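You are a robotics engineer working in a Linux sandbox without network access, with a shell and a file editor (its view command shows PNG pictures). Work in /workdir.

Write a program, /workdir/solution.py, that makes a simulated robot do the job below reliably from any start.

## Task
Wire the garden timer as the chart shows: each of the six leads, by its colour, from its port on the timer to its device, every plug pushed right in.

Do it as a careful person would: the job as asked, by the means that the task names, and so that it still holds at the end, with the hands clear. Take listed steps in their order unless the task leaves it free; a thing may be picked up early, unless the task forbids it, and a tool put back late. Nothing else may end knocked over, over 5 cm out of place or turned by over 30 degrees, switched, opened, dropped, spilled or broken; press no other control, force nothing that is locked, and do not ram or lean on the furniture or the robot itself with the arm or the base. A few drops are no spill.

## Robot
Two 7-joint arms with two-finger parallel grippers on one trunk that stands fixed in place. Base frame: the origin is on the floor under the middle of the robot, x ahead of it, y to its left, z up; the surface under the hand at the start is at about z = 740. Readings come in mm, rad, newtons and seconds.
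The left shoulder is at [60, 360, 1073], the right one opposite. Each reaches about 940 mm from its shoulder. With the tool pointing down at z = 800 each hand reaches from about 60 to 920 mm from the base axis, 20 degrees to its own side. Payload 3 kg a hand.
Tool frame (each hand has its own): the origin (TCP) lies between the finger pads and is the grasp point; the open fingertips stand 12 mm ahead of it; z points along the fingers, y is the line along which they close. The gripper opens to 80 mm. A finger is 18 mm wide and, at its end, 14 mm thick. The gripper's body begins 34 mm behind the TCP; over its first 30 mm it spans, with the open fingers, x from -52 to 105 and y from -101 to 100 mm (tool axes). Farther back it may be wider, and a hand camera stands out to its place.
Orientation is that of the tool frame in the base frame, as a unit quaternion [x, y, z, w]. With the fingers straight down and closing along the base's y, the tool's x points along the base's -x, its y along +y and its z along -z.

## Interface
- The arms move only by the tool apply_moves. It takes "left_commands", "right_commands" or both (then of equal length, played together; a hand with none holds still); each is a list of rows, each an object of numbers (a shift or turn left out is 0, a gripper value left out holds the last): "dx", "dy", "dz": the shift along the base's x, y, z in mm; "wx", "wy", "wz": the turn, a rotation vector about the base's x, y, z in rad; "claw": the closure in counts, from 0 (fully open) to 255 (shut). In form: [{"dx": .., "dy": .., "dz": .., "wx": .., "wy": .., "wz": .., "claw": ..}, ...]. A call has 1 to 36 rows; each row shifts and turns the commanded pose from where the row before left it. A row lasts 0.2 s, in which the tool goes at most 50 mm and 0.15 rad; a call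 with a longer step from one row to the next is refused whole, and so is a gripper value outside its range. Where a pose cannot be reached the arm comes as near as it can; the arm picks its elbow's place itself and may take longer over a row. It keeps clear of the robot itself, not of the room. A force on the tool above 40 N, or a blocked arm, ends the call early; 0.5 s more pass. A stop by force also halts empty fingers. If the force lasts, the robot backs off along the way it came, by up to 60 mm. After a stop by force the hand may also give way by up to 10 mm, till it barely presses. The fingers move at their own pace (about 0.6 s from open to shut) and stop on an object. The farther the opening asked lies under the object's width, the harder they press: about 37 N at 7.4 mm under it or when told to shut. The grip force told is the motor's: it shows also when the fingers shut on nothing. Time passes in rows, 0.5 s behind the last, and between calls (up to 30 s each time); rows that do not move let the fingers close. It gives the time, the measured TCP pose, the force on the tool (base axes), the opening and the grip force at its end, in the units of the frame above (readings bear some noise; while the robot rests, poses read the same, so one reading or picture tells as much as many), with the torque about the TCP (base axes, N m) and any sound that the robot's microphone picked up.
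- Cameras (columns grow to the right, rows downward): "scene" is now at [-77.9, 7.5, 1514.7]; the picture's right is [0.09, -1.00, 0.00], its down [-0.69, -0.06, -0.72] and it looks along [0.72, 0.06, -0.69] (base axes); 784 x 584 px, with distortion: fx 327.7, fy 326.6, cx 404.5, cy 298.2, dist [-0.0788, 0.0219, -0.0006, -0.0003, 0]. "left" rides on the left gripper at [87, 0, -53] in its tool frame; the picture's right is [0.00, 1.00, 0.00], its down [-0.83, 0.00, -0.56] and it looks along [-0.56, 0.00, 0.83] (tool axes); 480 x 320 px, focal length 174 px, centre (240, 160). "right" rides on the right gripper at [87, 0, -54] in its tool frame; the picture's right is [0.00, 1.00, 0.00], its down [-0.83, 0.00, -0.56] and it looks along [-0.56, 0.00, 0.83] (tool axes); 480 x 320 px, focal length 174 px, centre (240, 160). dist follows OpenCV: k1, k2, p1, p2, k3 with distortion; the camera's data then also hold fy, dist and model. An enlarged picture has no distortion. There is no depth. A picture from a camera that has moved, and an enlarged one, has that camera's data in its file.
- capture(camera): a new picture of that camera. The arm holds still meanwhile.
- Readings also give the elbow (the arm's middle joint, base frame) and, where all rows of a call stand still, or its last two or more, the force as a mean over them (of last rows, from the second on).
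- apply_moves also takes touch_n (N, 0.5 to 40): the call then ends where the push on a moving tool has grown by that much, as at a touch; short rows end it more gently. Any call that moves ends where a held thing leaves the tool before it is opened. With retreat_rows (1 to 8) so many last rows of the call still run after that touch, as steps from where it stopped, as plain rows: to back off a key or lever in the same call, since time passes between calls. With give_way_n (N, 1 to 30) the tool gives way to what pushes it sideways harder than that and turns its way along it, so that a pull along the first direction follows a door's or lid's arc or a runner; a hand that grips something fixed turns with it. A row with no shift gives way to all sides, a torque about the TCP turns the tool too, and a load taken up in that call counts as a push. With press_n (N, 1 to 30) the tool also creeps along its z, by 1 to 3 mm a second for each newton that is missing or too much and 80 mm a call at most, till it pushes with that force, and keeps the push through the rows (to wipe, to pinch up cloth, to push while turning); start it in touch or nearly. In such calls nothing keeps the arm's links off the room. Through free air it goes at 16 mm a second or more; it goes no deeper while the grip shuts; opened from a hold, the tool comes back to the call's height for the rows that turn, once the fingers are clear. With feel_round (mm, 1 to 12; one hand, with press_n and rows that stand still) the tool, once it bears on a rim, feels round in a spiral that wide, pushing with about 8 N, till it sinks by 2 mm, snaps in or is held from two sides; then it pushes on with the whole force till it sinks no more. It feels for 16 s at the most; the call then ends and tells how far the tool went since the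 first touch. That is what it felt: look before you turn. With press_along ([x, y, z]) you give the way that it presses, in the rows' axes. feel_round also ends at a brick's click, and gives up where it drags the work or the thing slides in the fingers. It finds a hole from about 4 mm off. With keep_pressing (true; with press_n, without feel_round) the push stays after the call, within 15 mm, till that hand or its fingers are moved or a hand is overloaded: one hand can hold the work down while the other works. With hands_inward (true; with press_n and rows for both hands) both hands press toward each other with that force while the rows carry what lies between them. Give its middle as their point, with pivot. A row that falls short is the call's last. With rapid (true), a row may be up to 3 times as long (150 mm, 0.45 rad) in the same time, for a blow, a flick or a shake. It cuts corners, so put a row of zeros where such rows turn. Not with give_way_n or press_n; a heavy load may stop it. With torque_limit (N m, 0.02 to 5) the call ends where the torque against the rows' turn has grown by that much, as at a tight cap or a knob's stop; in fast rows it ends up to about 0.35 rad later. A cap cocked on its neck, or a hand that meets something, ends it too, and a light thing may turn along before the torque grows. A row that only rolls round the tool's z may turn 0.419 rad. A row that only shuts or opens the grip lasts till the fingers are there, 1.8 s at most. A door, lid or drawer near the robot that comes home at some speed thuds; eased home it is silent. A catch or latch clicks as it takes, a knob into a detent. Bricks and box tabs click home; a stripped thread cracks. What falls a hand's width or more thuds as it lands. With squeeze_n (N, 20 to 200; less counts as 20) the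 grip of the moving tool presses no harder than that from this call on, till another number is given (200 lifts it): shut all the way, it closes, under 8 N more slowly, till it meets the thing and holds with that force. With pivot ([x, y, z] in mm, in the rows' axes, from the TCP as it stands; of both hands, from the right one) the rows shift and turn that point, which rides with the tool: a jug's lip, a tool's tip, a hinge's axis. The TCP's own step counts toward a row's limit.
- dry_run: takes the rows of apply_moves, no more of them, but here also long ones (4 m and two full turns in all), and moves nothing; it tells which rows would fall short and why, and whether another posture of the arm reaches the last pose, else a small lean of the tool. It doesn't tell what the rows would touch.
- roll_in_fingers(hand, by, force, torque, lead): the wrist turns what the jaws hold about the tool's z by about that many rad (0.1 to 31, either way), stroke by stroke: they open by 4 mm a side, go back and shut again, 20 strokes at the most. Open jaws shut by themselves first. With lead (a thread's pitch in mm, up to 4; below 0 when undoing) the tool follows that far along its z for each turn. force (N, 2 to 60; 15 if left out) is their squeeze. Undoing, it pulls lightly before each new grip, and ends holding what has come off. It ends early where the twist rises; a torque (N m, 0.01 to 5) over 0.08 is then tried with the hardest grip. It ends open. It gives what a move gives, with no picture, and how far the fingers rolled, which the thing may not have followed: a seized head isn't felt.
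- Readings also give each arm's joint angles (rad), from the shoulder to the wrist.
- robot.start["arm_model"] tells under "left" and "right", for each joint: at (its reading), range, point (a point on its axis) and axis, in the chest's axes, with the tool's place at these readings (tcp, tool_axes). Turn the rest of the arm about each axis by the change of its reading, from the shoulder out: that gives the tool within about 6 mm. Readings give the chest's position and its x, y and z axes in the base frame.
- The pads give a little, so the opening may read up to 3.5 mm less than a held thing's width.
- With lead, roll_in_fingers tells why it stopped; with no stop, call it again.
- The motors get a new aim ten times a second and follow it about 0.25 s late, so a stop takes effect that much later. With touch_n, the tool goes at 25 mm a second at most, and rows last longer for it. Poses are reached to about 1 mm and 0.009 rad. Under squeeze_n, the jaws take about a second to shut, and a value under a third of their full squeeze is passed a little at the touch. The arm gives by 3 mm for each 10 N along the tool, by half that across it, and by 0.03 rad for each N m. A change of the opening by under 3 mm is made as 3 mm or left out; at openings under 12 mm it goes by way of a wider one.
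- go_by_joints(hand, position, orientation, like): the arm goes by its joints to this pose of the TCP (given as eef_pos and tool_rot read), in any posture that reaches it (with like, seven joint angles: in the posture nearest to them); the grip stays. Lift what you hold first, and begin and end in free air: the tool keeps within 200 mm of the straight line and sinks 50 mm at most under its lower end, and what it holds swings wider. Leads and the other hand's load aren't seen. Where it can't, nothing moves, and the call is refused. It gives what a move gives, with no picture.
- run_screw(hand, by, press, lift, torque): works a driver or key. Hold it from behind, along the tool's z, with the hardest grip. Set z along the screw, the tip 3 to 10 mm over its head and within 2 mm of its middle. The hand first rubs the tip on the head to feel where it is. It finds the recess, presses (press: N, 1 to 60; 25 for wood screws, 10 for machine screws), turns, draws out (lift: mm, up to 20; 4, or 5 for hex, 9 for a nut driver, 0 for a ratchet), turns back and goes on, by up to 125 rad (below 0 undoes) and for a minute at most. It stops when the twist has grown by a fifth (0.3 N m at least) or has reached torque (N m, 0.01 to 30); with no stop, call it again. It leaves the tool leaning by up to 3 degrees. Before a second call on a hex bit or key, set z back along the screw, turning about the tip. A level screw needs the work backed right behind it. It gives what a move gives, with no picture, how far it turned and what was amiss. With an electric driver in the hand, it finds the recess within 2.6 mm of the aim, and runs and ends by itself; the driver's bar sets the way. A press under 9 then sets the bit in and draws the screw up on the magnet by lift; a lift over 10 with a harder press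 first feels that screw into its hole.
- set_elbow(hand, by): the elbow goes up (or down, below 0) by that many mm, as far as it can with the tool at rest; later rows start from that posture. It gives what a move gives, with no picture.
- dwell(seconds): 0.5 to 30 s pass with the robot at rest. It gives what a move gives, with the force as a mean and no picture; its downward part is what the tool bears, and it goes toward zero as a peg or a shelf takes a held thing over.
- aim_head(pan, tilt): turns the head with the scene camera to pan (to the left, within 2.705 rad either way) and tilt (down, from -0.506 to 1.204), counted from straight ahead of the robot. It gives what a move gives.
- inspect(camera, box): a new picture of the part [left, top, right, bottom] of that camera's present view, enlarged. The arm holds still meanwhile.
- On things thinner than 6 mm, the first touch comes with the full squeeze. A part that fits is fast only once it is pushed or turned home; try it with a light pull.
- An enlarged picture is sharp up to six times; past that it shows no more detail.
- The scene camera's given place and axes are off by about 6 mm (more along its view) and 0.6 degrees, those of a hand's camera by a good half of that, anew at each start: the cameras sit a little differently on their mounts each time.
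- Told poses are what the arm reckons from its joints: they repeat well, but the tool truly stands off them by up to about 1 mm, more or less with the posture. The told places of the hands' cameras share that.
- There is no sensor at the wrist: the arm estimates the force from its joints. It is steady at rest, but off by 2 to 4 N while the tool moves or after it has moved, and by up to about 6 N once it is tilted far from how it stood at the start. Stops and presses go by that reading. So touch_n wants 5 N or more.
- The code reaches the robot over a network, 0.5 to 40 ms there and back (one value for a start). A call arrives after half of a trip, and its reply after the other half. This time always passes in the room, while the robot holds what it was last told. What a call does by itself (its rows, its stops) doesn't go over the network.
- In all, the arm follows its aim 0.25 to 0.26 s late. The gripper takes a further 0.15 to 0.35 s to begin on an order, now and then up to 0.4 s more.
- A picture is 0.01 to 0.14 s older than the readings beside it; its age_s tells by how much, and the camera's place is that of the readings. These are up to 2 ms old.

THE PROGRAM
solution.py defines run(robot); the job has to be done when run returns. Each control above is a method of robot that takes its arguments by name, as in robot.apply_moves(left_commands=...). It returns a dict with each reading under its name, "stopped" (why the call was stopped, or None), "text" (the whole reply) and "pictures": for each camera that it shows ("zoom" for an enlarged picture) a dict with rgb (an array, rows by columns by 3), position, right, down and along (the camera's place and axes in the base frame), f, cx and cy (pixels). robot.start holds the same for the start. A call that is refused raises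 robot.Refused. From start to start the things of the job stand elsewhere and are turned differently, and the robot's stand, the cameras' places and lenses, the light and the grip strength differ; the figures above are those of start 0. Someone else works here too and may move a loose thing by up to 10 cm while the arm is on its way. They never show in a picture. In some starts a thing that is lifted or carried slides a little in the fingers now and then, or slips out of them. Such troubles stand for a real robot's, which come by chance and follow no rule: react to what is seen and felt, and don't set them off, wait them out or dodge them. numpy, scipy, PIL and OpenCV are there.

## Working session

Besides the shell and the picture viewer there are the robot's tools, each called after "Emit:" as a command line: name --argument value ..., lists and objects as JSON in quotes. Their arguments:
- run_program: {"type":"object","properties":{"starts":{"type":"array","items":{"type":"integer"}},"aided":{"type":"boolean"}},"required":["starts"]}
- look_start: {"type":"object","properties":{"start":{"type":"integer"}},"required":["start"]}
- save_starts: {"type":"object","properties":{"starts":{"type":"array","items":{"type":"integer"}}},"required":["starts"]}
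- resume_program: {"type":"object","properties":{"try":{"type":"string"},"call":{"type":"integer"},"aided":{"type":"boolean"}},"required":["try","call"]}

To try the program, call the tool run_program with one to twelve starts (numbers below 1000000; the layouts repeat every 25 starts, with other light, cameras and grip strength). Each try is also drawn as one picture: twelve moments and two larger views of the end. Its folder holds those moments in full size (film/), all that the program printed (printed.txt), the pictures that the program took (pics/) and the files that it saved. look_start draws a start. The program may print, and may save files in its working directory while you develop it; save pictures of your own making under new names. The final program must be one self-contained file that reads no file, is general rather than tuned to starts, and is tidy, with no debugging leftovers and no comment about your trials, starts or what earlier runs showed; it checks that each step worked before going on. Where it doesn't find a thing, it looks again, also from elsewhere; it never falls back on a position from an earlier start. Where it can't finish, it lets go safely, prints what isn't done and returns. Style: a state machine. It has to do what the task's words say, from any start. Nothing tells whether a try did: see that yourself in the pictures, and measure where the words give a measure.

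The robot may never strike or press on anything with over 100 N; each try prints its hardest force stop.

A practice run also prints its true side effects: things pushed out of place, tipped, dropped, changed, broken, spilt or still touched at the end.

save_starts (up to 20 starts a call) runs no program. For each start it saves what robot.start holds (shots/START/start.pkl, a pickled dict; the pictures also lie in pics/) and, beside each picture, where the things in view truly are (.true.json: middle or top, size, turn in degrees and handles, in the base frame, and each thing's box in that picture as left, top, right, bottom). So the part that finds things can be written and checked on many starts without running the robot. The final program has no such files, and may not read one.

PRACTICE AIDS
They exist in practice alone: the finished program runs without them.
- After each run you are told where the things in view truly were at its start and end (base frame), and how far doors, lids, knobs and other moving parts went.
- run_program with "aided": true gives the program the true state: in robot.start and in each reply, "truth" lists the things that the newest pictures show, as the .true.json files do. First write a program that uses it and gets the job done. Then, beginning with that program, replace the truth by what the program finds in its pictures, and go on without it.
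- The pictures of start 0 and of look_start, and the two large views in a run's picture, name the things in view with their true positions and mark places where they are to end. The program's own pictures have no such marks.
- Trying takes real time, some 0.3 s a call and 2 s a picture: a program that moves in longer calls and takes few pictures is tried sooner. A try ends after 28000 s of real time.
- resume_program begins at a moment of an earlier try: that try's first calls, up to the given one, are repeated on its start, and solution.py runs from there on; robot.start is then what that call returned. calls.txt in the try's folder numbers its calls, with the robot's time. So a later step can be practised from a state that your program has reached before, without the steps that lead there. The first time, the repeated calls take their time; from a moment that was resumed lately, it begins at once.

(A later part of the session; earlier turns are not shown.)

```bash
cd /workdir && sed -n 1,420p solution.py
```

```text
"""Wire the garden timer: plug both ends of the six leads into the sockets that the chart names.

All work is done in the board's frame: its origin lies on the table under the middle of the
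timer's front, x points into the sockets, y runs along them to the left, z is up. Units: mm, degrees.
"""
import contextlib
import itertools
from collections import Counter, namedtuple

import cv2
import numpy as np
from scipy.optimize import least_squares
from scipy.spatial.transform import Rotation

# The board: each socket's place along its front, and the chart.
SOCKETS = {'HEDGE': 325, 'LAWN': 247, 'BEANS': 169, 'ZONE 1': 90, 'ZONE 2': 54, 'ZONE 3': 18,
           'ZONE 4': -18, 'RAIN': -54, 'POWER': -90, '24 V': -169, 'ROSES': -247, 'SENSOR': -325}
CHART = {'green': ('ZONE 1', 'LAWN'), 'yellow': ('ZONE 2', 'HEDGE'), 'red': ('ZONE 3', 'ROSES'),
         'blue': ('ZONE 4', 'BEANS'), 'white': ('RAIN', 'SENSOR'), 'black': ('POWER', '24 V')}
COLOURS = list(CHART)
COLOUR_OF = {socket: colour for colour, pair in CHART.items() for socket in pair}
SOCKET_Z = 48.0
HOLES = np.array([[0.0, y, SOCKET_Z] for y in SOCKETS.values()])

# A plug, measured along its axis from the middle of its body.
RADIUS, HALF_BODY, PIN_END, TAIL_END = 6.0, 15.5, 24.0, -26.0
CABLE_LENGTH, CABLE_TOP = 460.0, 4.5

# The robot.
TABLE_Z = 740.0
SIDE = {'left': 1, 'right': -1}
OTHER = {'left': 'right', 'right': 'left'}
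SHOULDER = np.array([60.0, 360.0, 1073.0])
PARK = np.array([450.0, 470.0, 1000.0])
ELBOW_OUT = [-0.5, 0.55, 0.8, 1.56, -0.35, 1.3, 0.3]  # joint angles that keep an arm out of the head's view
TOOL_DOWN = np.diag([-1.0, 1.0, -1.0])
ROW_MM, ROW_RAD, MAX_ROWS = 45.0, 0.14, 36
STIFFNESS = 3.3  # N for each mm that the arm gives


class Setback(Exception):
    """A step did not work; the text says what was seen or felt."""


class Stuck(Setback):
    """An empty hand was stopped by a force."""


# ---------------------------------------------------------------- geometry

def wrap(angle):
    return (angle + 180.0) % 360.0 - 180.0


def bearing(way):
    return np.degrees(np.arctan2(way[1], way[0]))


def direction(heading, pitch=0.0):
    heading, pitch = np.radians(heading), np.radians(pitch)
    return np.array([np.cos(heading) * np.cos(pitch), np.sin(heading) * np.cos(pitch), np.sin(pitch)])


def tool_axes(yaw, tilt=0.0, roll=0.0):
    """Fingers down and the camera behind; tilt points the fingers ahead, roll to the left."""
    return Rotation.from_euler('ZXY', np.transpose([yaw, roll, -tilt]), degrees=True).as_matrix() @ TOOL_DOWN


def pose(point, yaw=0.0, tilt=0.0, roll=0.0):
    return np.array([*point, yaw, tilt, roll], float)


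def shifted(target, by):
    return target + [*by, 0, 0, 0]


def raised(target, by):
    return shifted(target, (0, 0, by))


def backed_off(target, by):
    """A pose farther up the way that the fingers come down: upright, but for their roll."""
    return shifted(target, -by * tool_axes(target[3], 0, target[5])[:, 2])


def partner(socket):
    """The socket at the other end of the same lead."""
    first, second = CHART[COLOUR_OF[socket]]
    return second if socket == first else first


def seat(socket, out=0.0):
    """The middle of a plug that stands so far out of its socket."""
    return np.array([-HALF_BODY - out, SOCKETS[socket], SOCKET_Z])


def fixed_height(points, plugged):
    """The height of the board, of what stands on it and of the plugs in it, with a margin all round."""
    x, y = points[..., 0], points[..., 1]
    devices = np.where(x > 56, 114, np.interp(x, (28, 56), (63, 88)))
    timer = np.where(x > 50, 78, 63)
    height = np.where(x > -3, np.where(np.abs(y) < 125, timer, devices), np.where(x > -12, 12, -1.0))
    height = np.minimum(height, np.where(np.abs(y) < 364, np.inf, np.where(np.abs(y) < 380, 16, -1.0)))
    for socket in plugged:
        over_plug = (x > -45) & (np.abs(y - SOCKETS[socket]) < 8.5)
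        height = np.maximum(height, np.where(over_plug, SOCKET_Z + RADIUS + 1, -1.0))
    return height


def box_corners(xs, ys, zs):
    return np.array(list(itertools.product(xs, ys, zs)), float)


def disc(radius):
    return cv2.getStructuringElement(cv2.MORPH_ELLIPSE, (2 * radius + 1, 2 * radius + 1))


class Frame:
    """A frame that stands upright in the base frame."""

    def __init__(self, origin=(0.0, 0.0, TABLE_Z), yaw=0.0):
        self.origin, self.yaw = np.array(origin, float), yaw
        self.axes = Rotation.from_euler('z', yaw, degrees=True).as_matrix()

    def from_base(self, points):
        return (points - self.origin) @ self.axes


class View:
    """A picture with its camera's place in a frame; fix corrects the mount and the focal length."""

    def __init__(self, picture, frame, fix):
        told = np.column_stack([picture['right'], picture['down'], picture['along']])
        self.picture, self.rgb = picture, picture['rgb']
        self.position = frame.from_base(picture['position'] + told @ fix[:3])
        self.axes = frame.axes.T @ told @ Rotation.from_rotvec(fix[3:6]).as_matrix()
        self.f = picture['f'] * (1 + fix[6])
        self.centre = np.array([picture['cx'], picture['cy']]) - 0.5
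        self.size = np.array(self.rgb.shape[1::-1])

    def depth(self, points):
        return (points - self.position) @ self.axes[:, 2]

    def project(self, points):
        local = (points - self.position) @ self.axes
        return self.centre + self.f * local[..., :2] / np.maximum(local[..., 2:], 1.0)

    def sample(self, points, image=None):
        """The picture's values at a grid of points, and which of the points it shows."""
        uv = np.clip(self.project(points), -10, 5000).astype(np.float32)
        shown = np.all((uv >= 0) & (uv <= self.size - 1), axis=-1)
        image = self.rgb if image is None else image
        return cv2.remap(image, uv, None, cv2.INTER_LINEAR, borderMode=cv2.BORDER_REPLICATE), shown


def plane(xs, ys, zs):
    """A grid of points; one of the three coordinates is a single number."""
    return np.stack(np.meshgrid(xs, ys, zs, indexing='ij'), axis=-1).squeeze().astype(np.float32)


# ---------------------------------------------------------------- the robot

class Rig:
    """Moves, readings and pictures, all in the present frame."""

    def __init__(self, robot):
        self.robot, self.reading, self.frame = robot, robot.start, Frame()
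        self.fix = {camera: np.zeros(7) for camera in ('scene', *SIDE)}
        self.yaw = dict.fromkeys(SIDE, 0.0)
        self.lens = dict(robot.start['pictures'])
        self.mount = {}
        for hand in SIDE:
            view = self.view(hand, self.lens[hand])
            tcp, axes = self.tool(hand)
            self.mount[hand] = (view.position - tcp) @ axes, axes.T @ view.axes

    def tool(self, hand):
        axes = self.frame.axes.T @ Rotation.from_quat(self.reading[hand + '_tool_rot']).as_matrix()
        return self.frame.from_base(np.array(self.reading[hand + '_eef_pos'])), axes

    def pose(self, hand):
        tcp, axes = self.tool(hand)
        yaw, roll, lean = Rotation.from_matrix(axes @ TOOL_DOWN).as_euler('ZXY', degrees=True)
        return pose(tcp, self.yaw[hand] + wrap(yaw - self.yaw[hand]), -lean, roll)

    def force(self, hand):
        return np.array(self.reading[hand + '_contact_force']) @ self.frame.axes

    def gap(self, hand):
        return self.reading[hand + '_finger_gap']

    def shoulder(self, hand):
        return self.frame.from_base(SHOULDER * [1, SIDE[hand], 1])

    def parked(self, hand):
        return pose(self.frame.from_base(PARK * [1, SIDE[hand], 1]))

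    def row(self, shift=(0, 0, 0), turn=(0, 0, 0)):
        values = np.concatenate([self.frame.axes @ shift, self.frame.axes @ turn])
        return dict(zip(('dx', 'dy', 'dz', 'wx', 'wy', 'wz'), map(float, values)))

    def rows_through(self, hand, targets, steps):
        rows, last = [], self.pose(hand)
        for target, step in zip(targets, np.broadcast_to(steps, len(targets))):
            change = target - last
            count = max(np.linalg.norm(change[:3]) / step, np.radians(np.abs(change[3:]).sum()) / ROW_RAD)
            count = max(1, int(np.ceil(count)))
            for stage in np.linspace(last, target, count + 1)[1:]:
                turn = Rotation.from_matrix(tool_axes(*stage[3:]) @ tool_axes(*last[3:]).T).as_rotvec()
                rows.append(self.row(stage[:3] - last[:3], turn))
                last = stage
        return rows

    def play(self, rows, **options):
        """Plays the rows of one or both hands; tells why the arms stopped early, if they did."""
        length = max(map(len, rows.values()))
        rows = {hand: own + [self.row()] * (length - len(own)) for hand, own in rows.items()}
        for first in range(0, length, MAX_ROWS):
            part = {hand + '_commands': own[first:first + MAX_ROWS] for hand, own in rows.items()}
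            self.reading = self.robot.apply_moves(**part, **options)
            for hand in rows:
                turned = sum(row['wz'] for row in part[hand + '_commands'])
                self.yaw[hand] += np.degrees(turned) / 2
                self.yaw[hand] = self.pose(hand)[3]
            if self.reading['stopped']:
                break
        return self.reading['stopped']

    def move(self, hand, *targets, gap=None, step=ROW_MM, **options):
        """Takes one hand through the poses, with the fingers going to the gap if one is given.
        step is the length of a row, for all of the way or for each part of it."""
        rows = self.rows_through(hand, targets, step) + [self.row()]
        if gap is not None:
            rows[0]['claw'] = claw_for(gap)
        return self.play({hand: rows}, **options)

    def move_both(self, ways, gap=None, **options):
        rows = {hand: self.rows_through(hand, way, ROW_MM) + [self.row()] for hand, way in ways.items()}
        if gap is not None:
            for own in rows.values():
                own[0]['claw'] = claw_for(gap)
        if self.play(rows, **options):
            raise Stuck('an arm was held up on its way')

    def shift(self, hand, by, step, rest=1, **options):
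        """Moves the commanded place, which under load differs from the measured one."""
        count = max(1, int(np.ceil(np.linalg.norm(by) / step)))
        return self.play({hand: [self.row(np.array(by) / count)] * count + [self.row()] * rest}, **options)

    def miss(self, hand, target):
        """How far the hand is from a pose; a degree counts like a millimetre."""
        return np.linalg.norm(self.pose(hand) - target)

    def spread_elbow(self, hand):
        if SIDE[hand] * self.reading[hand + '_elbow'][1] < SHOULDER[1] - 20:
            place, turn = ([float(part) for part in self.reading[hand + name]] for name in ('_eef_pos', '_tool_rot'))
            with contextlib.suppress(self.robot.Refused):
                self.reading = self.robot.go_by_joints(hand=hand, position=place, orientation=turn, like=ELBOW_OUT)

    def set_gap(self, hand, gap):
        self.play({hand: [dict(self.row(), claw=claw_for(gap))]})

    def view(self, camera, picture):
        return View(picture, self.frame, self.fix[camera])

    def whole_view(self, camera):
        return self.view(camera, self.robot.capture(camera=camera)['pictures'][camera])

    def aim_head(self, pan, tilt):
        self.reading = self.robot.aim_head(pan=float(pan), tilt=float(tilt))
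        self.lens['scene'] = self.whole_view('scene').picture

    def look(self, camera, points):
        """An enlarged picture of the part of the camera's view that holds these points."""
        lens = self.view(camera, self.lens[camera])
        if camera in SIDE:
            tcp, axes = self.tool(camera)
            lens.position, lens.axes = tcp + axes @ self.mount[camera][0], axes @ self.mount[camera][1]
        rays = (lens.project(np.array(points, float)) - lens.centre) / lens.f
        k1, k2 = self.lens[camera].get('dist', (0, 0))[:2]
        spread = np.minimum((rays ** 2).sum(axis=1, keepdims=True), 2.0)
        uv = np.clip(lens.centre + lens.f * rays * (1 + k1 * spread + k2 * spread ** 2), 0, lens.size)
        size = lens.size * np.clip((np.ptp(uv, axis=0) / lens.size).max(), 1 / 6, 1)
        corner = np.clip((uv.min(axis=0) + uv.max(axis=0) - size) / 2, 0, lens.size - size)
        box = [int(round(v)) for v in (*corner, *(corner + size))]
        return self.view(camera, self.robot.inspect(camera=camera, box=box)['pictures']['zoom'])


def claw_for(gap):
    return int(round(255 * (1 - gap / 80.0)))


# ---------------------------------------------------------------- finding the board

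def dark_dots(view, xs, ys):
    """Places at the sockets' height where the picture shows a small dark dot on a light ground."""
    grid = plane(xs, ys, SOCKET_Z)
    rgb, shown = view.sample(grid)
    grey = cv2.GaussianBlur(rgb.astype(np.float32).mean(axis=2), (0, 0), 1.0)
    ring = np.zeros((15, 15), np.uint8)
    cv2.ellipse(ring, (7, 7), (6, 7), 0, 0, 360, 1)
    contrast = 1 - grey / (cv2.erode(grey, ring) + 1)
    peaks = (contrast > 0.3) & (contrast == cv2.dilate(contrast, disc(4))) & shown
    return grid[peaks][:, :2]


def socket_row(dots, least):
    """The places of the sockets, from the row of dots that is spaced most like them; so many have to fit."""
    best, best_merit, ys = None, least, HOLES[:, 1]
    for left, right in itertools.combinations(ys, 2):
        along = (dots[:, None] - dots) / (left - right)
        first, second = np.nonzero((np.abs(np.linalg.norm(along, axis=2) - 1) < 0.2) & (along[..., 1] > 0.7))
        for row in dots[first, None] + (ys - left)[:, None] * along[first, second, None]:
            merit = np.exp(-((row[:, None] - dots) ** 2).sum(axis=2).min(axis=1) / 5.0 ** 2).sum()
            if merit > best_merit:
                best, best_merit = row, merit
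    if best is None:
        raise Setback("the sockets aren't seen")
    return best


def first_sightings(camera, views, dots, least):
    """Tells which of each view's dots are which sockets, however far the camera is off; gives their row too."""
    row, sightings = socket_row(np.vstack(dots), least), []
    for view, own in zip(views, dots):
        pairs = np.argwhere(np.linalg.norm(row[:, None] - own, axis=2) < 5)
        found = [(index, view.project(np.append(own[dot], SOCKET_Z))) for index, dot in pairs]
        sightings.append((camera, view.picture, found))
    return sightings, row


def find_holes(view, doubt):
    """The pixels of the sockets that a view shows; doubt is how far off they may be."""
    pitch, rim = 0.25, 24
    radii = np.hypot(*np.mgrid[-rim:rim + 1, -rim:rim + 1]) * pitch
    dot, within = np.clip(radii - 2.7, 0, 1).astype(np.float32), (radii < 6).astype(np.float32)
    steps = np.arange(-doubt / pitch - rim, doubt / pitch + rim + 1) * pitch
    grey = view.rgb.astype(np.float32).mean(axis=2)
    likeness = {}
    for index, hole in enumerate(HOLES):
        patch, shown = view.sample(hole + plane(0, steps, steps), grey)
        if shown.mean() > 0.4 and view.f / view.depth(hole) > 1.0:
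            match = np.nan_to_num(cv2.matchTemplate(patch, dot, cv2.TM_CCOEFF_NORMED, mask=within), posinf=0)
            whole = cv2.erode(shown.astype(np.uint8), np.ones(dot.shape, np.uint8))[rim:-rim, rim:-rim]
            likeness[index] = np.clip(match, 0, 1) * whole
    if not likeness:
        return []
    ys = zs = steps[rim:-rim]
    votes = sum(cv2.dilate(match, disc(10)) ** 6 for match in likeness.values())
    common = np.unravel_index(cv2.GaussianBlur(votes, (0, 0), 4).argmax(), votes.shape)
    near = np.hypot(ys[:, None] - ys[common[0]], zs - zs[common[1]]) < 5
    found = []
    for index, match in likeness.items():
        row, column = np.unravel_index((match * near).argmax(), match.shape)
        if match[row, column] > 0.88:
            found.append((index, view.project(HOLES[index] + [0, ys[row], zs[column]])))
    return found


def sighting(camera, view, doubt):
    return camera, view.picture, find_holes(view, doubt)


def adjust(rig, sightings):
    """Fits the board's place and all cameras' errors to the sightings of sockets; gives the usual miss."""
    if not any(found for _, _, found in sightings):
        raise Setback('no socket is seen clearly')
    cameras = list(rig.fix)
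    spread = np.concatenate([[6, 6, 12, .012, .012, .012, .01] if c == 'scene' else [4, 4, 6, .006, .006, .006, .01]
                             for c in cameras])

    def unpack(values):
        return Frame(values[:3], values[3]), dict(zip(cameras, (values[4:] * spread).reshape(-1, 7)))

    def misses(values):
        frame, fix = unpack(values)
        parts = []
        for camera, picture, found in (sighting for sighting in sightings if sighting[2]):
            view, holes = View(picture, frame, fix[camera]), HOLES[[index for index, _ in found]]
            pixels = view.project(holes) - [uv for _, uv in found]
            parts.append((pixels * view.depth(holes)[:, None] / view.f).ravel())
        return np.concatenate(parts)

    first = np.concatenate([rig.frame.origin, [rig.frame.yaw], np.zeros(len(spread))])
    fit = least_squares(lambda v: np.concatenate([misses(v) / 0.5, v[4:], [v[2] - TABLE_Z]]), first,
                        loss='soft_l1', x_scale='jac')
    rig.frame, rig.fix = unpack(fit.x)
    return np.median(np.abs(misses(fit.x)))


# ---------------------------------------------------------------- seeing the leads

Plug = namedtuple('Plug', 'colour centre heading pitch score')
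TableTop = namedtuple('TableTop', 'front half_width')
HUES = {'red': (335, 18), 'yellow': (36, 72), 'green': (85, 175), 'blue': (190, 260)}
UNSEEN, OFF_TABLE, GLARE = 255, 128, 64


def bit(colour):
    return 1 << COLOURS.index(colour)


GREYS = bit('black') | bit('white')  # these tell only against the table
BLINDING = {'black': OFF_TABLE, 'white': OFF_TABLE | GLARE}


def finger_solids(gap):
    """The corners of the convex parts of both fingers, in the tool's frame."""
    tip = box_corners((-9, 9), (gap / 2, gap / 2 + 14), (-6, 12))
    arm = np.vstack([box_corners((-9, 9), (gap / 2 + 8, gap / 2 + 14), (-6,)),
                     box_corners((-11, 11), (gap / 2 + 10, gap / 2 + 26), (-22, -36))])
    return [solid * [1, side, 1] for solid in (tip, arm) for side in (1, -1)]


def hand_mask(view, tcp, axes, gap, margin):
    """Where a hand camera's picture shows the hand itself."""
    mask = np.zeros(view.rgb.shape[:2], np.uint8)
    for solid in finger_solids(gap) + [box_corners((-52, 22), (-100, 100), (-34, -50))]:
        outline = cv2.convexHull(np.clip(view.project(tcp + solid @ axes.T), -4000, 4000).astype(np.int32))
        cv2.fillConvexPoly(mask, outline, 1)
```

```bash
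cd /workdir && sed -n 420,900p solution.py
```

```text
        cv2.fillConvexPoly(mask, outline, 1)
    return cv2.dilate(mask, disc(max(1, int(margin * view.f / view.depth(tcp))))) > 0


def table_points(view):
    """The point of the table's plane behind each pixel."""
    uv = np.stack(np.meshgrid(*map(np.arange, view.size)), axis=-1)
    rays = (np.dstack([(uv - view.centre) / view.f, np.ones(uv.shape[:2])]) @ view.axes.T).astype(np.float32)
    return view.position + rays * (view.position[2] / np.maximum(-rays[..., 2:], 0.02))


def without_thin_things(light, usable, radius):
    """A dark and a light estimate of a grey picture without the things that are narrower than a disc."""
    def closed(image):
        return cv2.erode(np.where(usable, cv2.dilate(np.where(usable, image, -9), disc(radius)), 9), disc(radius))

    return closed(-closed(-light)), -closed(-closed(light))


def ground_colour(rgb, on_table, scale):
    """The bare table's colour at each pixel, with the shadows on it; scale is in pixels for a millimetre."""
    size = rgb.shape[1::-1]
    small_size = (size[0] // 4, size[1] // 4)
    small = cv2.resize(rgb, small_size, interpolation=cv2.INTER_AREA)
    usable = cv2.resize(on_table.astype(np.float32), small_size, interpolation=cv2.INTER_AREA) > 0.99
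    overall = np.median(small[usable] if usable.sum() > 50 else small.reshape(-1, 3), axis=0)
    ground = np.broadcast_to(overall, small.shape)
    for width, band in ((2.5, 0.35), (1.4, 0.22), (1.0, 0.16), (1.0, 0.13)):
        ratio = np.log(small / ground)
        weight = (usable & (np.abs(ratio.mean(axis=2)) < band) & (np.ptp(ratio, axis=2) < 0.16)).astype(np.float32)
        spread = min(width * 11 * scale / 4, 25)
        total = cv2.GaussianBlur(small * weight[..., None], (0, 0), spread) + 0.01 * ground
        ground = total / (cv2.GaussianBlur(weight, (0, 0), spread)[..., None] + 0.01)
    light = np.log(small.max(axis=2) / ground.max(axis=2)).astype(np.float32)
    darkest, lightest = without_thin_things(light, usable & (np.ptp(ratio, axis=2) < 0.5), round(13 * scale / 4))
    ground = ground * np.exp(np.clip(np.clip(0, darkest, lightest), -2, 1) * usable)[..., None]
    return cv2.resize(ground.astype(np.float32), size, interpolation=cv2.INTER_LINEAR)


class Sight:
    """A view sorted pixel by pixel: a bit for each lead's colour, one where the table isn't behind,
    and one where the table is too bright for a white lead to show."""

    def __init__(self, view, top, hand=None):
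        self.view = view
        self.hand = np.zeros(view.rgb.shape[:2], bool) if hand is None else hand_mask(view, *hand, margin=1.2)
        points = table_points(view)
        x, y = points[..., 0], points[..., 1]
        on_table = (x > top.front + 2) & ((x < -13) | (np.abs(y) > 400) & (x < 40)) & (np.abs(y) < top.half_width - 4)
        on_table &= ~self.hand
        middle = points[tuple(view.size[::-1] // 2)]
        self.scale = view.f / min(np.linalg.norm(middle - view.position), 2.5 * view.position[2])
        rgb = cv2.GaussianBlur(view.rgb.astype(np.float32), (0, 0), 0.7) + 4
        ground = ground_colour(rgb, on_table, self.scale)
        hue, saturation, value = cv2.split(cv2.cvtColor(rgb / ground, cv2.COLOR_RGB2HSV))
        excess, room = (rgb / ground).mean(axis=2) - 1, (259 / ground).mean(axis=2) - 1
        vivid = (saturation > np.clip(0.14 + 0.8 * room, 0.16, 0.36)) & (value > 0.5)
        self.masks = {colour: vivid & ((hue - low) % 360 < (high - low) % 360) for colour, (low, high) in HUES.items()}
        self.masks['white'] = (saturation < 0.2) & (excess > np.clip(0.6 * room, 0.045, 0.2))
        self.masks['black'] = (saturation < 0.36) & (value < 0.57)
        bits = sum(mask.astype(np.uint8) * np.uint8(bit(colour)) for colour, mask in self.masks.items())
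        wide = widened(bits, max(1, round(0.6 * self.scale)))
        wide |= widened(bits & np.uint8(GREYS), round(1 + 0.8 * self.scale))
        both = np.array([bits, wide], np.uint8) | np.uint8(GLARE) * (room < 0.075)
        both = np.where(on_table, both, both & ~np.uint8(GREYS) | np.uint8(OFF_TABLE))
        self.exact, self.bits = np.where(self.hand, np.uint8(UNSEEN), both)
        self.soft = {}

    def likeness(self, colour):
        if colour not in self.soft:
            mask = self.masks[colour].astype(np.float32)
            if colour in ('black', 'white'):
                mask[self.hand] = 0.5 if colour == 'black' else mask[self.hand]
            self.soft[colour] = cv2.GaussianBlur(mask, (0, 0), max(0.8, 0.45 * self.scale))
        return self.soft[colour]


def leads_at_fingertips(sight, tcp, axes):
    """The leads that a hand's camera sees run in between the fingertips, as thick as they would look there."""
    grid = tcp + plane(np.arange(9, 25, 0.5), np.arange(-10, 10.1, 0.5), 11) @ axes.T
    seen = set()
    for colour, mask in sight.masks.items():
        patch = sight.view.sample(grid, np.uint8(mask & ~sight.hand))[0]
        if cv2.morphologyEx(patch, cv2.MORPH_OPEN, disc(2)).sum() > 80:
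            seen.add(colour)
    return seen


def new_at_fingers(view, empty, hand):
    """Where a hand's camera sees something by the fingers, as thick as a near cable,
    that it didn't see from the same place when they were empty."""
    now, before = (cv2.GaussianBlur(seen.rgb.astype(np.float32), (0, 0), 0.8) + 4 for seen in (view, empty))
    before *= np.median(now / before, axis=(0, 1))
    change = np.maximum(now - 1.15 * cv2.dilate(before, disc(2)), 0.8 * cv2.erode(before, disc(2)) - now).max(axis=2)
    return cv2.morphologyEx(np.uint8((change > 12) & hand_mask(view, *hand, margin=14)), cv2.MORPH_OPEN, disc(2))


def widened(bits, radius):
    return sum(cv2.dilate(bits & np.uint8(bit(colour)), disc(radius)) for colour in COLOURS)


def bulky(layer):
    """Where a layer of the map is as wide as a plug."""
    return cv2.morphologyEx(np.minimum(layer, 1), cv2.MORPH_OPEN, disc(5))


def plug_outline():
    """Points on a plug's outline: along the axis, across it, toward the eye; and the way out at each."""
    points = []
    for side in (1, -1):
        points += [(along, side * RADIUS, 0, 0, side, 0) for along in np.linspace(-14.5, 14, 8)]
        points += [(along, side * width, 0, 0, side, 0) for along, width in ((-20, 3.6), (-23, 3.3), (-25.5, 3.05))]
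        points += [(along, side * 2.0, 0, 0, side, 0) for along in (-30, -34)]
        for end, angles in ((1, (8, 22, 36, 50, 64)), (-1, (48, 58, 68))):
            for across, up in zip(np.sin(np.radians(angles)), np.cos(np.radians(angles))):
                points.append((end * HALF_BODY, side * RADIUS * across, RADIUS * up, end, side * across / 2, up / 2))
    return np.array(points)


OUTLINE = plug_outline()
REAR_OUTLINE = OUTLINE[(OUTLINE[:, 0] < -9) & (OUTLINE[:, 0] > -31)]


def outline_scores(sights, colour, poses, band, outline=OUTLINE):
    """How well plugs at these poses (x, y, z, heading, pitch) fill the colour's outline in the sights."""
    centre, axis = poses[:, None, :3], direction(poses[:, 3], poses[:, 4]).T[:, None]
    scores, weights = np.zeros(len(poses)), np.zeros(len(poses))
    for sight in sights:
        eye = sight.view.position - centre
        ahead = (eye * axis).sum(axis=2, keepdims=True)
        toward = eye - ahead * axis
        toward = toward / np.linalg.norm(toward, axis=2, keepdims=True)
        across = np.cross(axis, toward)
        bulge = toward * np.sign(outline[:, 3:4]) * np.sign(outline[:, :1] - ahead)
        rim = centre + outline[:, :1] * axis + outline[:, 1:2] * across + outline[:, 2:3] * bulge
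        out = outline[:, 3:4] * axis + outline[:, 4:5] * across + outline[:, 5:] * bulge
        inner, shown = sight.view.sample(rim - min(band, 2.0) * out, sight.likeness(colour))
        outer, also = sight.view.sample(rim + band * out, sight.likeness(colour))
        seen = shown & also
        scores += ((inner - outer) * seen).sum(axis=1)
        weights += np.maximum(seen.sum(axis=1), 0.8 * len(outline) * (seen[:1].mean() > 0.3))
    return scores / np.maximum(weights, 1)


def fit_plug(sights, guess, spread, bands=(2.5, 1.2)):
    """The plug near the guess; spread is the doubt along, across, up, in heading and in pitch."""
    axes = Frame(yaw=guess.heading).axes
    first = np.array([*guess.centre, guess.heading, guess.pitch])
    spread, rng = np.array(spread, float), np.random.default_rng(0)

    def poses(steps):
        shifts = steps * spread
        return first + np.column_stack([shifts[:, :3] @ axes.T, shifts[:, 3:]])

    mean, cloud = np.zeros(5), np.eye(5)
    for band in bands:
        for _ in range(5):
            steps = mean + np.vstack([np.zeros(5), rng.normal(size=(300, 5)) @ np.linalg.cholesky(cloud).T])
            merit = outline_scores(sights, guess.colour, poses(steps), band) - 0.012 * (steps ** 2).sum(axis=1)
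            best = steps[np.argsort(-merit)[:24]]
            cloud = (best - mean).T @ (best - mean) / len(best) + 1e-4 * np.eye(5)
            mean = best.mean(axis=0)
    found = poses(mean[None])
    score = outline_scores(sights, guess.colour, found, 2.0)[0]
    x, y, z, heading, pitch = found[0]
    return Plug(guess.colour, np.array([x, y, max(z, RADIUS)]), wrap(heading), pitch, score)


def seen_in_socket(sights, colour, y):
    """How clearly the sights show a plug of this colour in the socket at y, and how far it stands out."""
    outs = np.arange(-5.0, 11.1, 0.25)
    poses = np.array([[-HALF_BODY - out, y + side, SOCKET_Z, 0, 0] for out in outs for side in (-1, -0.5, 0, 0.5, 1)])
    scores = outline_scores(sights, colour, poses, 1.5, REAR_OUTLINE).reshape(len(outs), -1).max(axis=1)
    return scores.max(), np.average(outs, weights=np.maximum(scores - scores.max() + 0.08, 0))


class TableMap:
    """What lies before the board, level by level: the cells that the cameras agree to see in a lead's colour."""
    LEVELS = np.array([2.0, 6.0, 10.0, 14.0, 18.0, 23.0, 28.0, 33.0, 38.0, 43.0, 48.0, 53.0])

    def __init__(self, sights, low, high):
        self.sights, self.low = sights, np.array(low, float)
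        self.shape = tuple(np.round(np.subtract(high, low)).astype(int))
        eyes = {}
        for sight in sights:
            first = next(other for other in sights if np.linalg.norm(other.view.position - sight.view.position) < 5)
            eyes.setdefault(first, []).append(sight)
        self.pictures = [np.bitwise_and.reduce([self.slice(sight.view, sight.exact, 4.0) for sight in eye])
                         for eye in eyes.values()]
        self.layers, self.solid = np.zeros((2, len(self.LEVELS), *self.shape), np.uint8)
        self.grid = self.low + np.moveaxis(np.indices(self.shape), 0, -1)
        board = fixed_height(self.grid, ())
        for index, level in enumerate(self.LEVELS):
            slices = np.array([np.bitwise_and.reduce([self.slice(sight.view, sight.bits, level) for sight in eye])
                               for eye in eyes.values()])
            self.layers[index] = self.solid[index] = self.agreed(slices, level) * (board < level)
            if index >= 2:
                lying = np.array([self.lying_behind(eye[0].view.position, level) for eye in eyes.values()])
                self.solid[index] &= np.bitwise_or.reduce(np.where(slices == UNSEEN, 0, slices) & ~lying)
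        shaded = cv2.dilate(np.bitwise_or.reduce(self.solid[:3]) & ~np.uint8(bit('black')), disc(4)) > 0
        self.solid[:2, shaded] &= ~np.uint8(bit('black'))
        self.solid[2] |= self.solid[1] * bulky(self.solid[1])

    @staticmethod
    def agreed(slices, level):
        """A cell has a colour if two eyes see that there and none sees past the cell."""
        layer = np.zeros(slices.shape[1:], np.uint8)
        for colour in COLOURS:
            blind = (slices == UNSEEN) | (slices & BLINDING.get(colour, 0) > 0)
            seen = (slices & bit(colour) > 0) & ~blind
            needed = np.clip((~blind).sum(axis=0), 1 if level < 8 else 2, 2)
            covered = blind | (slices & ~np.uint8(OFF_TABLE | GLARE) > 0)
            layer[(seen.sum(axis=0) >= needed) & covered.all(axis=0)] |= bit(colour)
        return layer

    def lying_behind(self, eye, level):
        """The leads on the table that an eye sees through each cell of a level: they explain its colour there."""
        behind = np.zeros(self.shape, np.uint8)
        plug_tops = [self.layers[2] * bulky(self.layers[2])] if level > 10 else []
        for low, layer in zip(self.LEVELS, [*self.layers[:2], *plug_tops]):
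            stretch = (eye[2] - low) / (eye[2] - level)
            warp = np.column_stack([stretch * np.eye(2), ((eye[:2] - self.low) * (1 - stretch))[::-1]])
            behind |= cv2.warpAffine(layer, warp, self.shape[::-1], flags=cv2.INTER_NEAREST | cv2.WARP_INVERSE_MAP)
        return widened(behind, 2)

    def slice(self, view, bits, level):
        lens = np.array([[view.f, 0, view.centre[0]], [0, view.f, view.centre[1]], [0, 0, 1]])
        onto = np.column_stack([[0, 1, 0], [1, 0, 0], np.append(self.low, level) - view.position])
        return cv2.warpPerspective(bits, lens @ view.axes.T @ onto, self.shape[::-1],
                                   flags=cv2.INTER_NEAREST | cv2.WARP_INVERSE_MAP, borderValue=UNSEEN)

    def at(self, image, points, outside=0):
        cells = np.round(points[..., :2] - self.low).astype(int)
        inside = np.all((cells >= 0) & (cells < self.shape), axis=-1)
        cells = np.clip(cells, 0, np.array(self.shape) - 1)
        return np.where(inside, image[..., cells[..., 0], cells[..., 1]], outside)

    def confirm_with(self, other):
        """Drops what a map from other eyes doesn't show nearby: shadows and false depths."""
        seen = other.at(other.solid, self.grid, UNSEEN)
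        for index, layer in enumerate(self.solid):
            layer &= widened(np.bitwise_or.reduce(seen[max(0, index - 2):index + 3]), 6)

    def cells(self, colour):
        return np.any(self.solid & bit(colour), axis=0)

    def middle_of(self, colour):
        cells = np.argwhere(self.cells(colour))
        return self.low + (np.median(cells, axis=0) if len(cells) else np.divide(self.shape, 2))

    def highest(self, points, but):
        """The level of the highest lead over these points, leaving out the one of this colour."""
        others = self.at(self.solid, points.reshape(-1, 3)) & ~np.uint8(bit(but))
        return self.LEVELS[np.count_nonzero(others, axis=1) > 10].max(initial=0)

    def lying_on(self, colour):
        """The leads that lie across this one: they cut its picture into pieces."""
        around = cv2.dilate(self.cells(colour).astype(np.uint8), disc(4)) > 0
        votes = Counter()
        for bits in self.pictures:
            own = cv2.morphologyEx(np.uint8(around & (bits & bit(colour) > 0)), cv2.MORPH_OPEN, np.ones((2, 2)))
            _, pieces, stats, _ = cv2.connectedComponentsWithStats(own)
            pieces = np.where(stats[pieces, cv2.CC_STAT_AREA] > 40, pieces, 0).astype(np.uint16)
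            first, last = cv2.erode(pieces - 1, disc(7)) + 1, cv2.dilate(pieces, disc(7))
            count, gaps = cv2.connectedComponents(np.uint8(first != last))
            across = set()
            for gap in range(1, count):
                filling = bits[(gaps == gap) & (pieces == 0) & (bits != UNSEEN)]
                area, other = max((np.count_nonzero(filling & bit(name)), name) for name in COLOURS if name != colour)
                if area > 0.25 * len(filling):
                    across.add(other)
            votes.update(across)
        return votes

    def plugs(self, colour, plugged):
        """The plugs of one colour that aren't in a socket, the clearest first."""
        seats = [seat(socket) for socket in CHART[colour] if socket in plugged]
        seeds = []
        for level, layer in zip(self.LEVELS[1:9], self.layers[1:9]):
            bulk = cv2.GaussianBlur((layer & bit(colour) > 0).astype(np.float32), (0, 0), 5)
            peaks = np.argwhere((bulk > 0.58) & (bulk == cv2.dilate(bulk, disc(6))))
            seeds += [(bulk[tuple(cell)] - level / 150, np.append(self.low + cell, level)) for cell in peaks]
        places = []
        for _, point in sorted(seeds, key=lambda seed: -seed[0]):
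            if len(places) < 8 and all(np.linalg.norm(point - place) > 16 for place in places):
                places.append(point)
        found = []
        for plug in sorted((self.plug_near(colour, place) for place in places), key=unlikeliness):
            seated = any(np.linalg.norm(plug.centre - place) < 22 for place in seats)
            if plug.score > 0.5 and not seated and not any(overlap(plug, other) for other in found):
                flat = plug._replace(centre=np.append(plug.centre[:2], RADIUS), pitch=0.0)
                found.append(flat if plug.centre[2] < 8.5 else plug)
        return found[:2 - len(seats)]

    def plug_near(self, colour, point):
        sights = [sight for sight in self.sights if sight.view.sample(point[None, None])[1].all()]
        poses = np.array([[*point + along * direction(heading), heading, 0]
                          for heading in range(0, 360, 10) for along in range(-12, 13, 4)])
        best = poses[outline_scores(sights, colour, poses, 3.0).argmax()]
        return fit_plug(sights, Plug(colour, best[:3], best[3], 0.0, 0.0), (3, 2.5, 2, 7, 3 if point[2] < 12 else 10))

    def trace(self, colour, start, heading):
        """Follows a cable from a point on; gives x, y and heading at every 5 mm of it."""
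        own = cv2.GaussianBlur(self.cells(colour).astype(np.float32), (0, 0), 1.5)
        crossed = np.any(self.solid, axis=0) & ~self.cells(colour)
        gain = own + 0.3 * crossed - 0.4
        turns = np.arange(-24.0, 25.0, 6.0)
        paths, merits = np.array([[[*start[:2], heading]]]), np.zeros(1)
        best, best_merit = paths[0], 0.0
        for _ in range(int(CABLE_LENGTH / 5) - 2):
            headings = (paths[:, -1, 2:] + turns).ravel()
            ends = np.repeat(paths[:, -1, :2], len(turns), axis=0) + 5 * direction(headings, 0 * headings).T[:, :2]
            merits = (merits[:, None] - (turns / 45) ** 2).ravel() + self.at(gain, ends, -0.4)
            order = np.argsort(-merits)
            coarse = np.round(np.column_stack([ends / 2, headings / 10]))
            _, distinct = np.unique(coarse[order], axis=0, return_index=True)
            kept = order[np.sort(distinct)[:80]]
            steps = np.column_stack([ends, headings])[kept]
            paths, merits = np.concatenate([paths[kept // len(turns)], steps[:, None]], axis=1), merits[kept]
            if merits[0] > best_merit:
                best, best_merit = paths[0], merits[0]
            if merits[0] < best_merit - 3:
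                break
        return best

    def longest_stretch(self, colour):
        """A piece of a lead that is traced without a plug to begin from."""
        cells = np.argwhere(cv2.erode(self.cells(colour).astype(np.uint8), disc(1)))
        seeds = cells[len(cells) // 6::max(1, len(cells) // 3)] + self.low
        paths = [self.trace(colour, seed, heading) for seed in seeds for heading in range(0, 360, 45)]
        return max(paths, key=len, default=np.zeros((0, 3)))

    def height(self, colour, point):
        """The height of a lead where it passes over a point; None if it doesn't."""
        weights = (self.at(self.solid, np.append(point[:2], 0) + plane((-1, 0, 1), (-1, 0, 1), 0)) & bit(colour) > 0)
        weights = weights.sum(axis=(1, 2))
        if not weights.any():
            return None
        run = np.convolve(weights, [1, 1, 1], 'same').argmax()
        near = np.abs(np.arange(len(weights)) - run) <= 2
        return np.average(self.LEVELS[near], weights=weights[near])


def unlikeliness(plug):
    """Of two plugs that fit the pictures alike, the lower is the likelier."""
    return plug.centre[2] / 250 - plug.score


def overlap(plug, other):
    offset = other.centre - plug.centre
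    axis = direction(plug.heading, plug.pitch)
    return np.linalg.norm(offset - np.clip(offset @ axis, -28, 22) * axis) < 9


def first_edge(views, grid):
    """The first row of a grid on the table at which the colour steps all along the row; None if there is none."""
    steps = []
    for view in views:
        rgb, shown = view.sample(grid)
        light = np.log(rgb.astype(np.float32) + 4)
        steps.append(np.where(shown[5:] & shown[:-5], np.abs(light[5:] - light[:-5]).mean(axis=2), 0))
    steps = np.percentile(np.max(steps, axis=0), 25, axis=1)
    if steps.max() < 0.07:
        return None
    first = np.argmax(steps > 0.07)
    return grid[first + steps[first:first + 6].argmax() + 2, 0]


def table_top(views):
    """Where the table ends before the board, and at the nearer of its sides."""
    front = first_edge(views, plane(np.arange(-150, -350, -1), np.arange(-450, 451, 3), 0))
    if front is None:
        raise Setback("the table's front edge isn't seen")
    xs = np.arange(front[0] + 10, -20, 2)
    ends = [first_edge(views, plane(xs, side * np.arange(520, 760), 0).swapaxes(0, 1)) for side in (1, -1)]
    widths = [abs(end[1]) for end in ends if end is not None]
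    if not widths:
        raise Setback("the table's ends aren't seen")
    return TableTop(float(front[0]), float(min(widths)))


# ---------------------------------------------------------------- planning a grip

# A hold: the plug's middle in the tool's frame, and the tool's tilt and yaw when the plug points level along x.
Hold = namedtuple('Hold', 'offset lean turn')
USUAL_HOLD = Hold(np.array([-3.0, 0.0, 8.0]), 16.0, 0.0)
# A grip is direct if the plug can go from it into its socket, and shallow if the fingertips stay over a cable.
Grip = namedtuple('Grip', 'cost hand pose opening hold direct bite shallow', defaults=(False, 0.0, False))
# A spot on a cable: its place and heading, the heading toward the plug, and the length that would hang from there.
Spot = namedtuple('Spot', 'point heading toward length cost')
BLOCKED = 6.0  # a cost from which a grip isn't worth trying
FIRM_BITE = 1.0  # mm by which the fingertips must pass a plug's axis to push it home
RELAY = 2.5  # the cost of laying a plug down to take it anew
UPRIGHT, ROLLED = ((0,), 20), ((-18, -15, -12, -7, 7, 12, 15, 18), 17)  # the hand's rolls over a plug, and its opening


def hand_points():
    """Points on the parts of the hand that can come near the board, in the tool's frame."""
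    palm = box_corners((-22, 0, 22), np.linspace(-101, 101, 41), (-34,))
    boxes = [box_corners((-52, -28), (-18, 0, 18), (-46,)), box_corners((93,), (-18, -9, 0, 9, 18), (-48,)),
             box_corners((102,), (-18, 0, 18), (-60,)), box_corners((112,), (-18, 0, 18), (-72,))]
    knuckles = box_corners((-10, 10), (-36, -30, 30, 36), (-18,))
    tips = box_corners((-9, 0, 9), (-23, -16, -9, 9, 16, 23), (12,))
    return np.vstack([palm, *boxes, knuckles]), tips


UPPER_HAND, FINGERTIPS = hand_points()


def axes_of(poses):
    return tool_axes(*poses[:, 3:].T)


def headroom(poses, plugged):
    """How far each pose keeps the hand above the fixed things, and its upper part above the loose plugs."""
    upper, tips = (poses[:, None, :3] + part @ axes_of(poses).transpose(0, 2, 1) for part in (UPPER_HAND, FINGERTIPS))
    above = (upper[..., 2] - np.maximum(fixed_height(upper, plugged), 11)).min(axis=1)
    floor = fixed_height(tips, plugged)
    return np.minimum(above, np.where(floor > 0, tips[..., 2] - floor, 99).min(axis=1))


def within_reach(rig, hand, poses):
    """The poses with their yaw as the wrist can turn to it, and which of them the arm reaches."""
    along_tool = axes_of(poses)[..., 2]
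    arm = poses[:, :3] - 207 * along_tool - rig.shoulder(hand)
    along = (arm * along_tool).sum(axis=1)
    stretch = np.hypot(along, np.sqrt((arm ** 2).sum(axis=1) - along ** 2) - 88)
    easiest = np.degrees(np.arctan2(arm[:, 1], arm[:, 0])) - 45 * SIDE[hand]
    turned = poses.copy()
    turned[:, 3] = easiest + wrap(poses[:, 3] - easiest)
    return turned, (stretch < 700) & (np.abs(turned[:, 3] - easiest) < 146)


def holding(hold, centre, heading=0.0, roll=0.0):
    """The hand's pose that has the held plug level, with its middle at centre."""
    angles = heading + hold.turn, hold.lean, roll
    return pose(centre - tool_axes(*angles) @ hold.offset, *angles)


def hold_of(plug, hand_pose):
    backward = abs(wrap(hand_pose[3] - plug.heading)) > 90
    return Hold((plug.centre - hand_pose[:3]) @ tool_axes(*hand_pose[3:]),
                hand_pose[4] + (plug.pitch if backward else -plug.pitch), 180.0 * backward)


def at_tail(socket, lean, roll):
    """The hand's pose that has the pads just behind the body of a plug in its socket."""
    return holding(Hold(np.array([0.0, 0.0, 5.0]), lean, 0.0), seat(socket, 4 + HALF_BODY + 10), roll=roll)


def seating_roll(rig, hand, hold, socket, plugged):
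    """The least roll with which this hand can push the plug home; None if it can't."""
    if hold.turn:
        return None
    rolls = np.array([0, 5, 9]) * -SIDE[hand]
    poses = np.array([holding(hold, seat(socket), roll=roll) for roll in rolls])
    pushed = poses + [4, 0, 0, 0, 0, 0]
    possible = within_reach(rig, hand, pushed)[1] & (headroom(poses, plugged) > 1.5)
    return rolls[possible][0] if possible.any() else None


def grip_poses(point, heading, pitch, leans, rolls, opening, shallow=False):
    """Poses that have a point between the pads as deep as the table allows, and how far the tips pass it."""
    poses = np.array([pose(point, heading + turn, lean + sign * pitch, roll)
                      for turn, sign in ((0, 1), (180, -1)) for lean in leans for roll in rolls])
    axes = axes_of(poses)
    tips = box_corners((-9, 9), (-opening / 2 - 14, opening / 2 + 14), (12,))
    lowest = -(axes[:, 2] @ tips.T).min(axis=1)
    if shallow:
        lowest = np.maximum(lowest, CABLE_TOP - (axes[:, 2] @ box_corners((-9, 9), (-7, 7), (12,)).T).min(axis=1))
    depth = np.maximum((lowest - point[2]) / -axes[:, 2, 2], 5.0)
    poses[:, :3] -= depth[:, None] * axes[..., 2]
    return poses, 12 - depth


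def clutter(table, colour, point, heading, width):
    """What is in the fingers' way, for each millimetre from 30 behind a point to 30 ahead:
    beside it, over it, and so close by on the table that the fingers would shut on it."""
    across = np.arange(-26.0, 26.1)
    cells = table.at(table.solid, point + plane(np.arange(-30.0, 30.1), across, 0) @ Frame(yaw=heading).axes.T)
    level = table.LEVELS[:, None, None] - point[2] + width / 2
```

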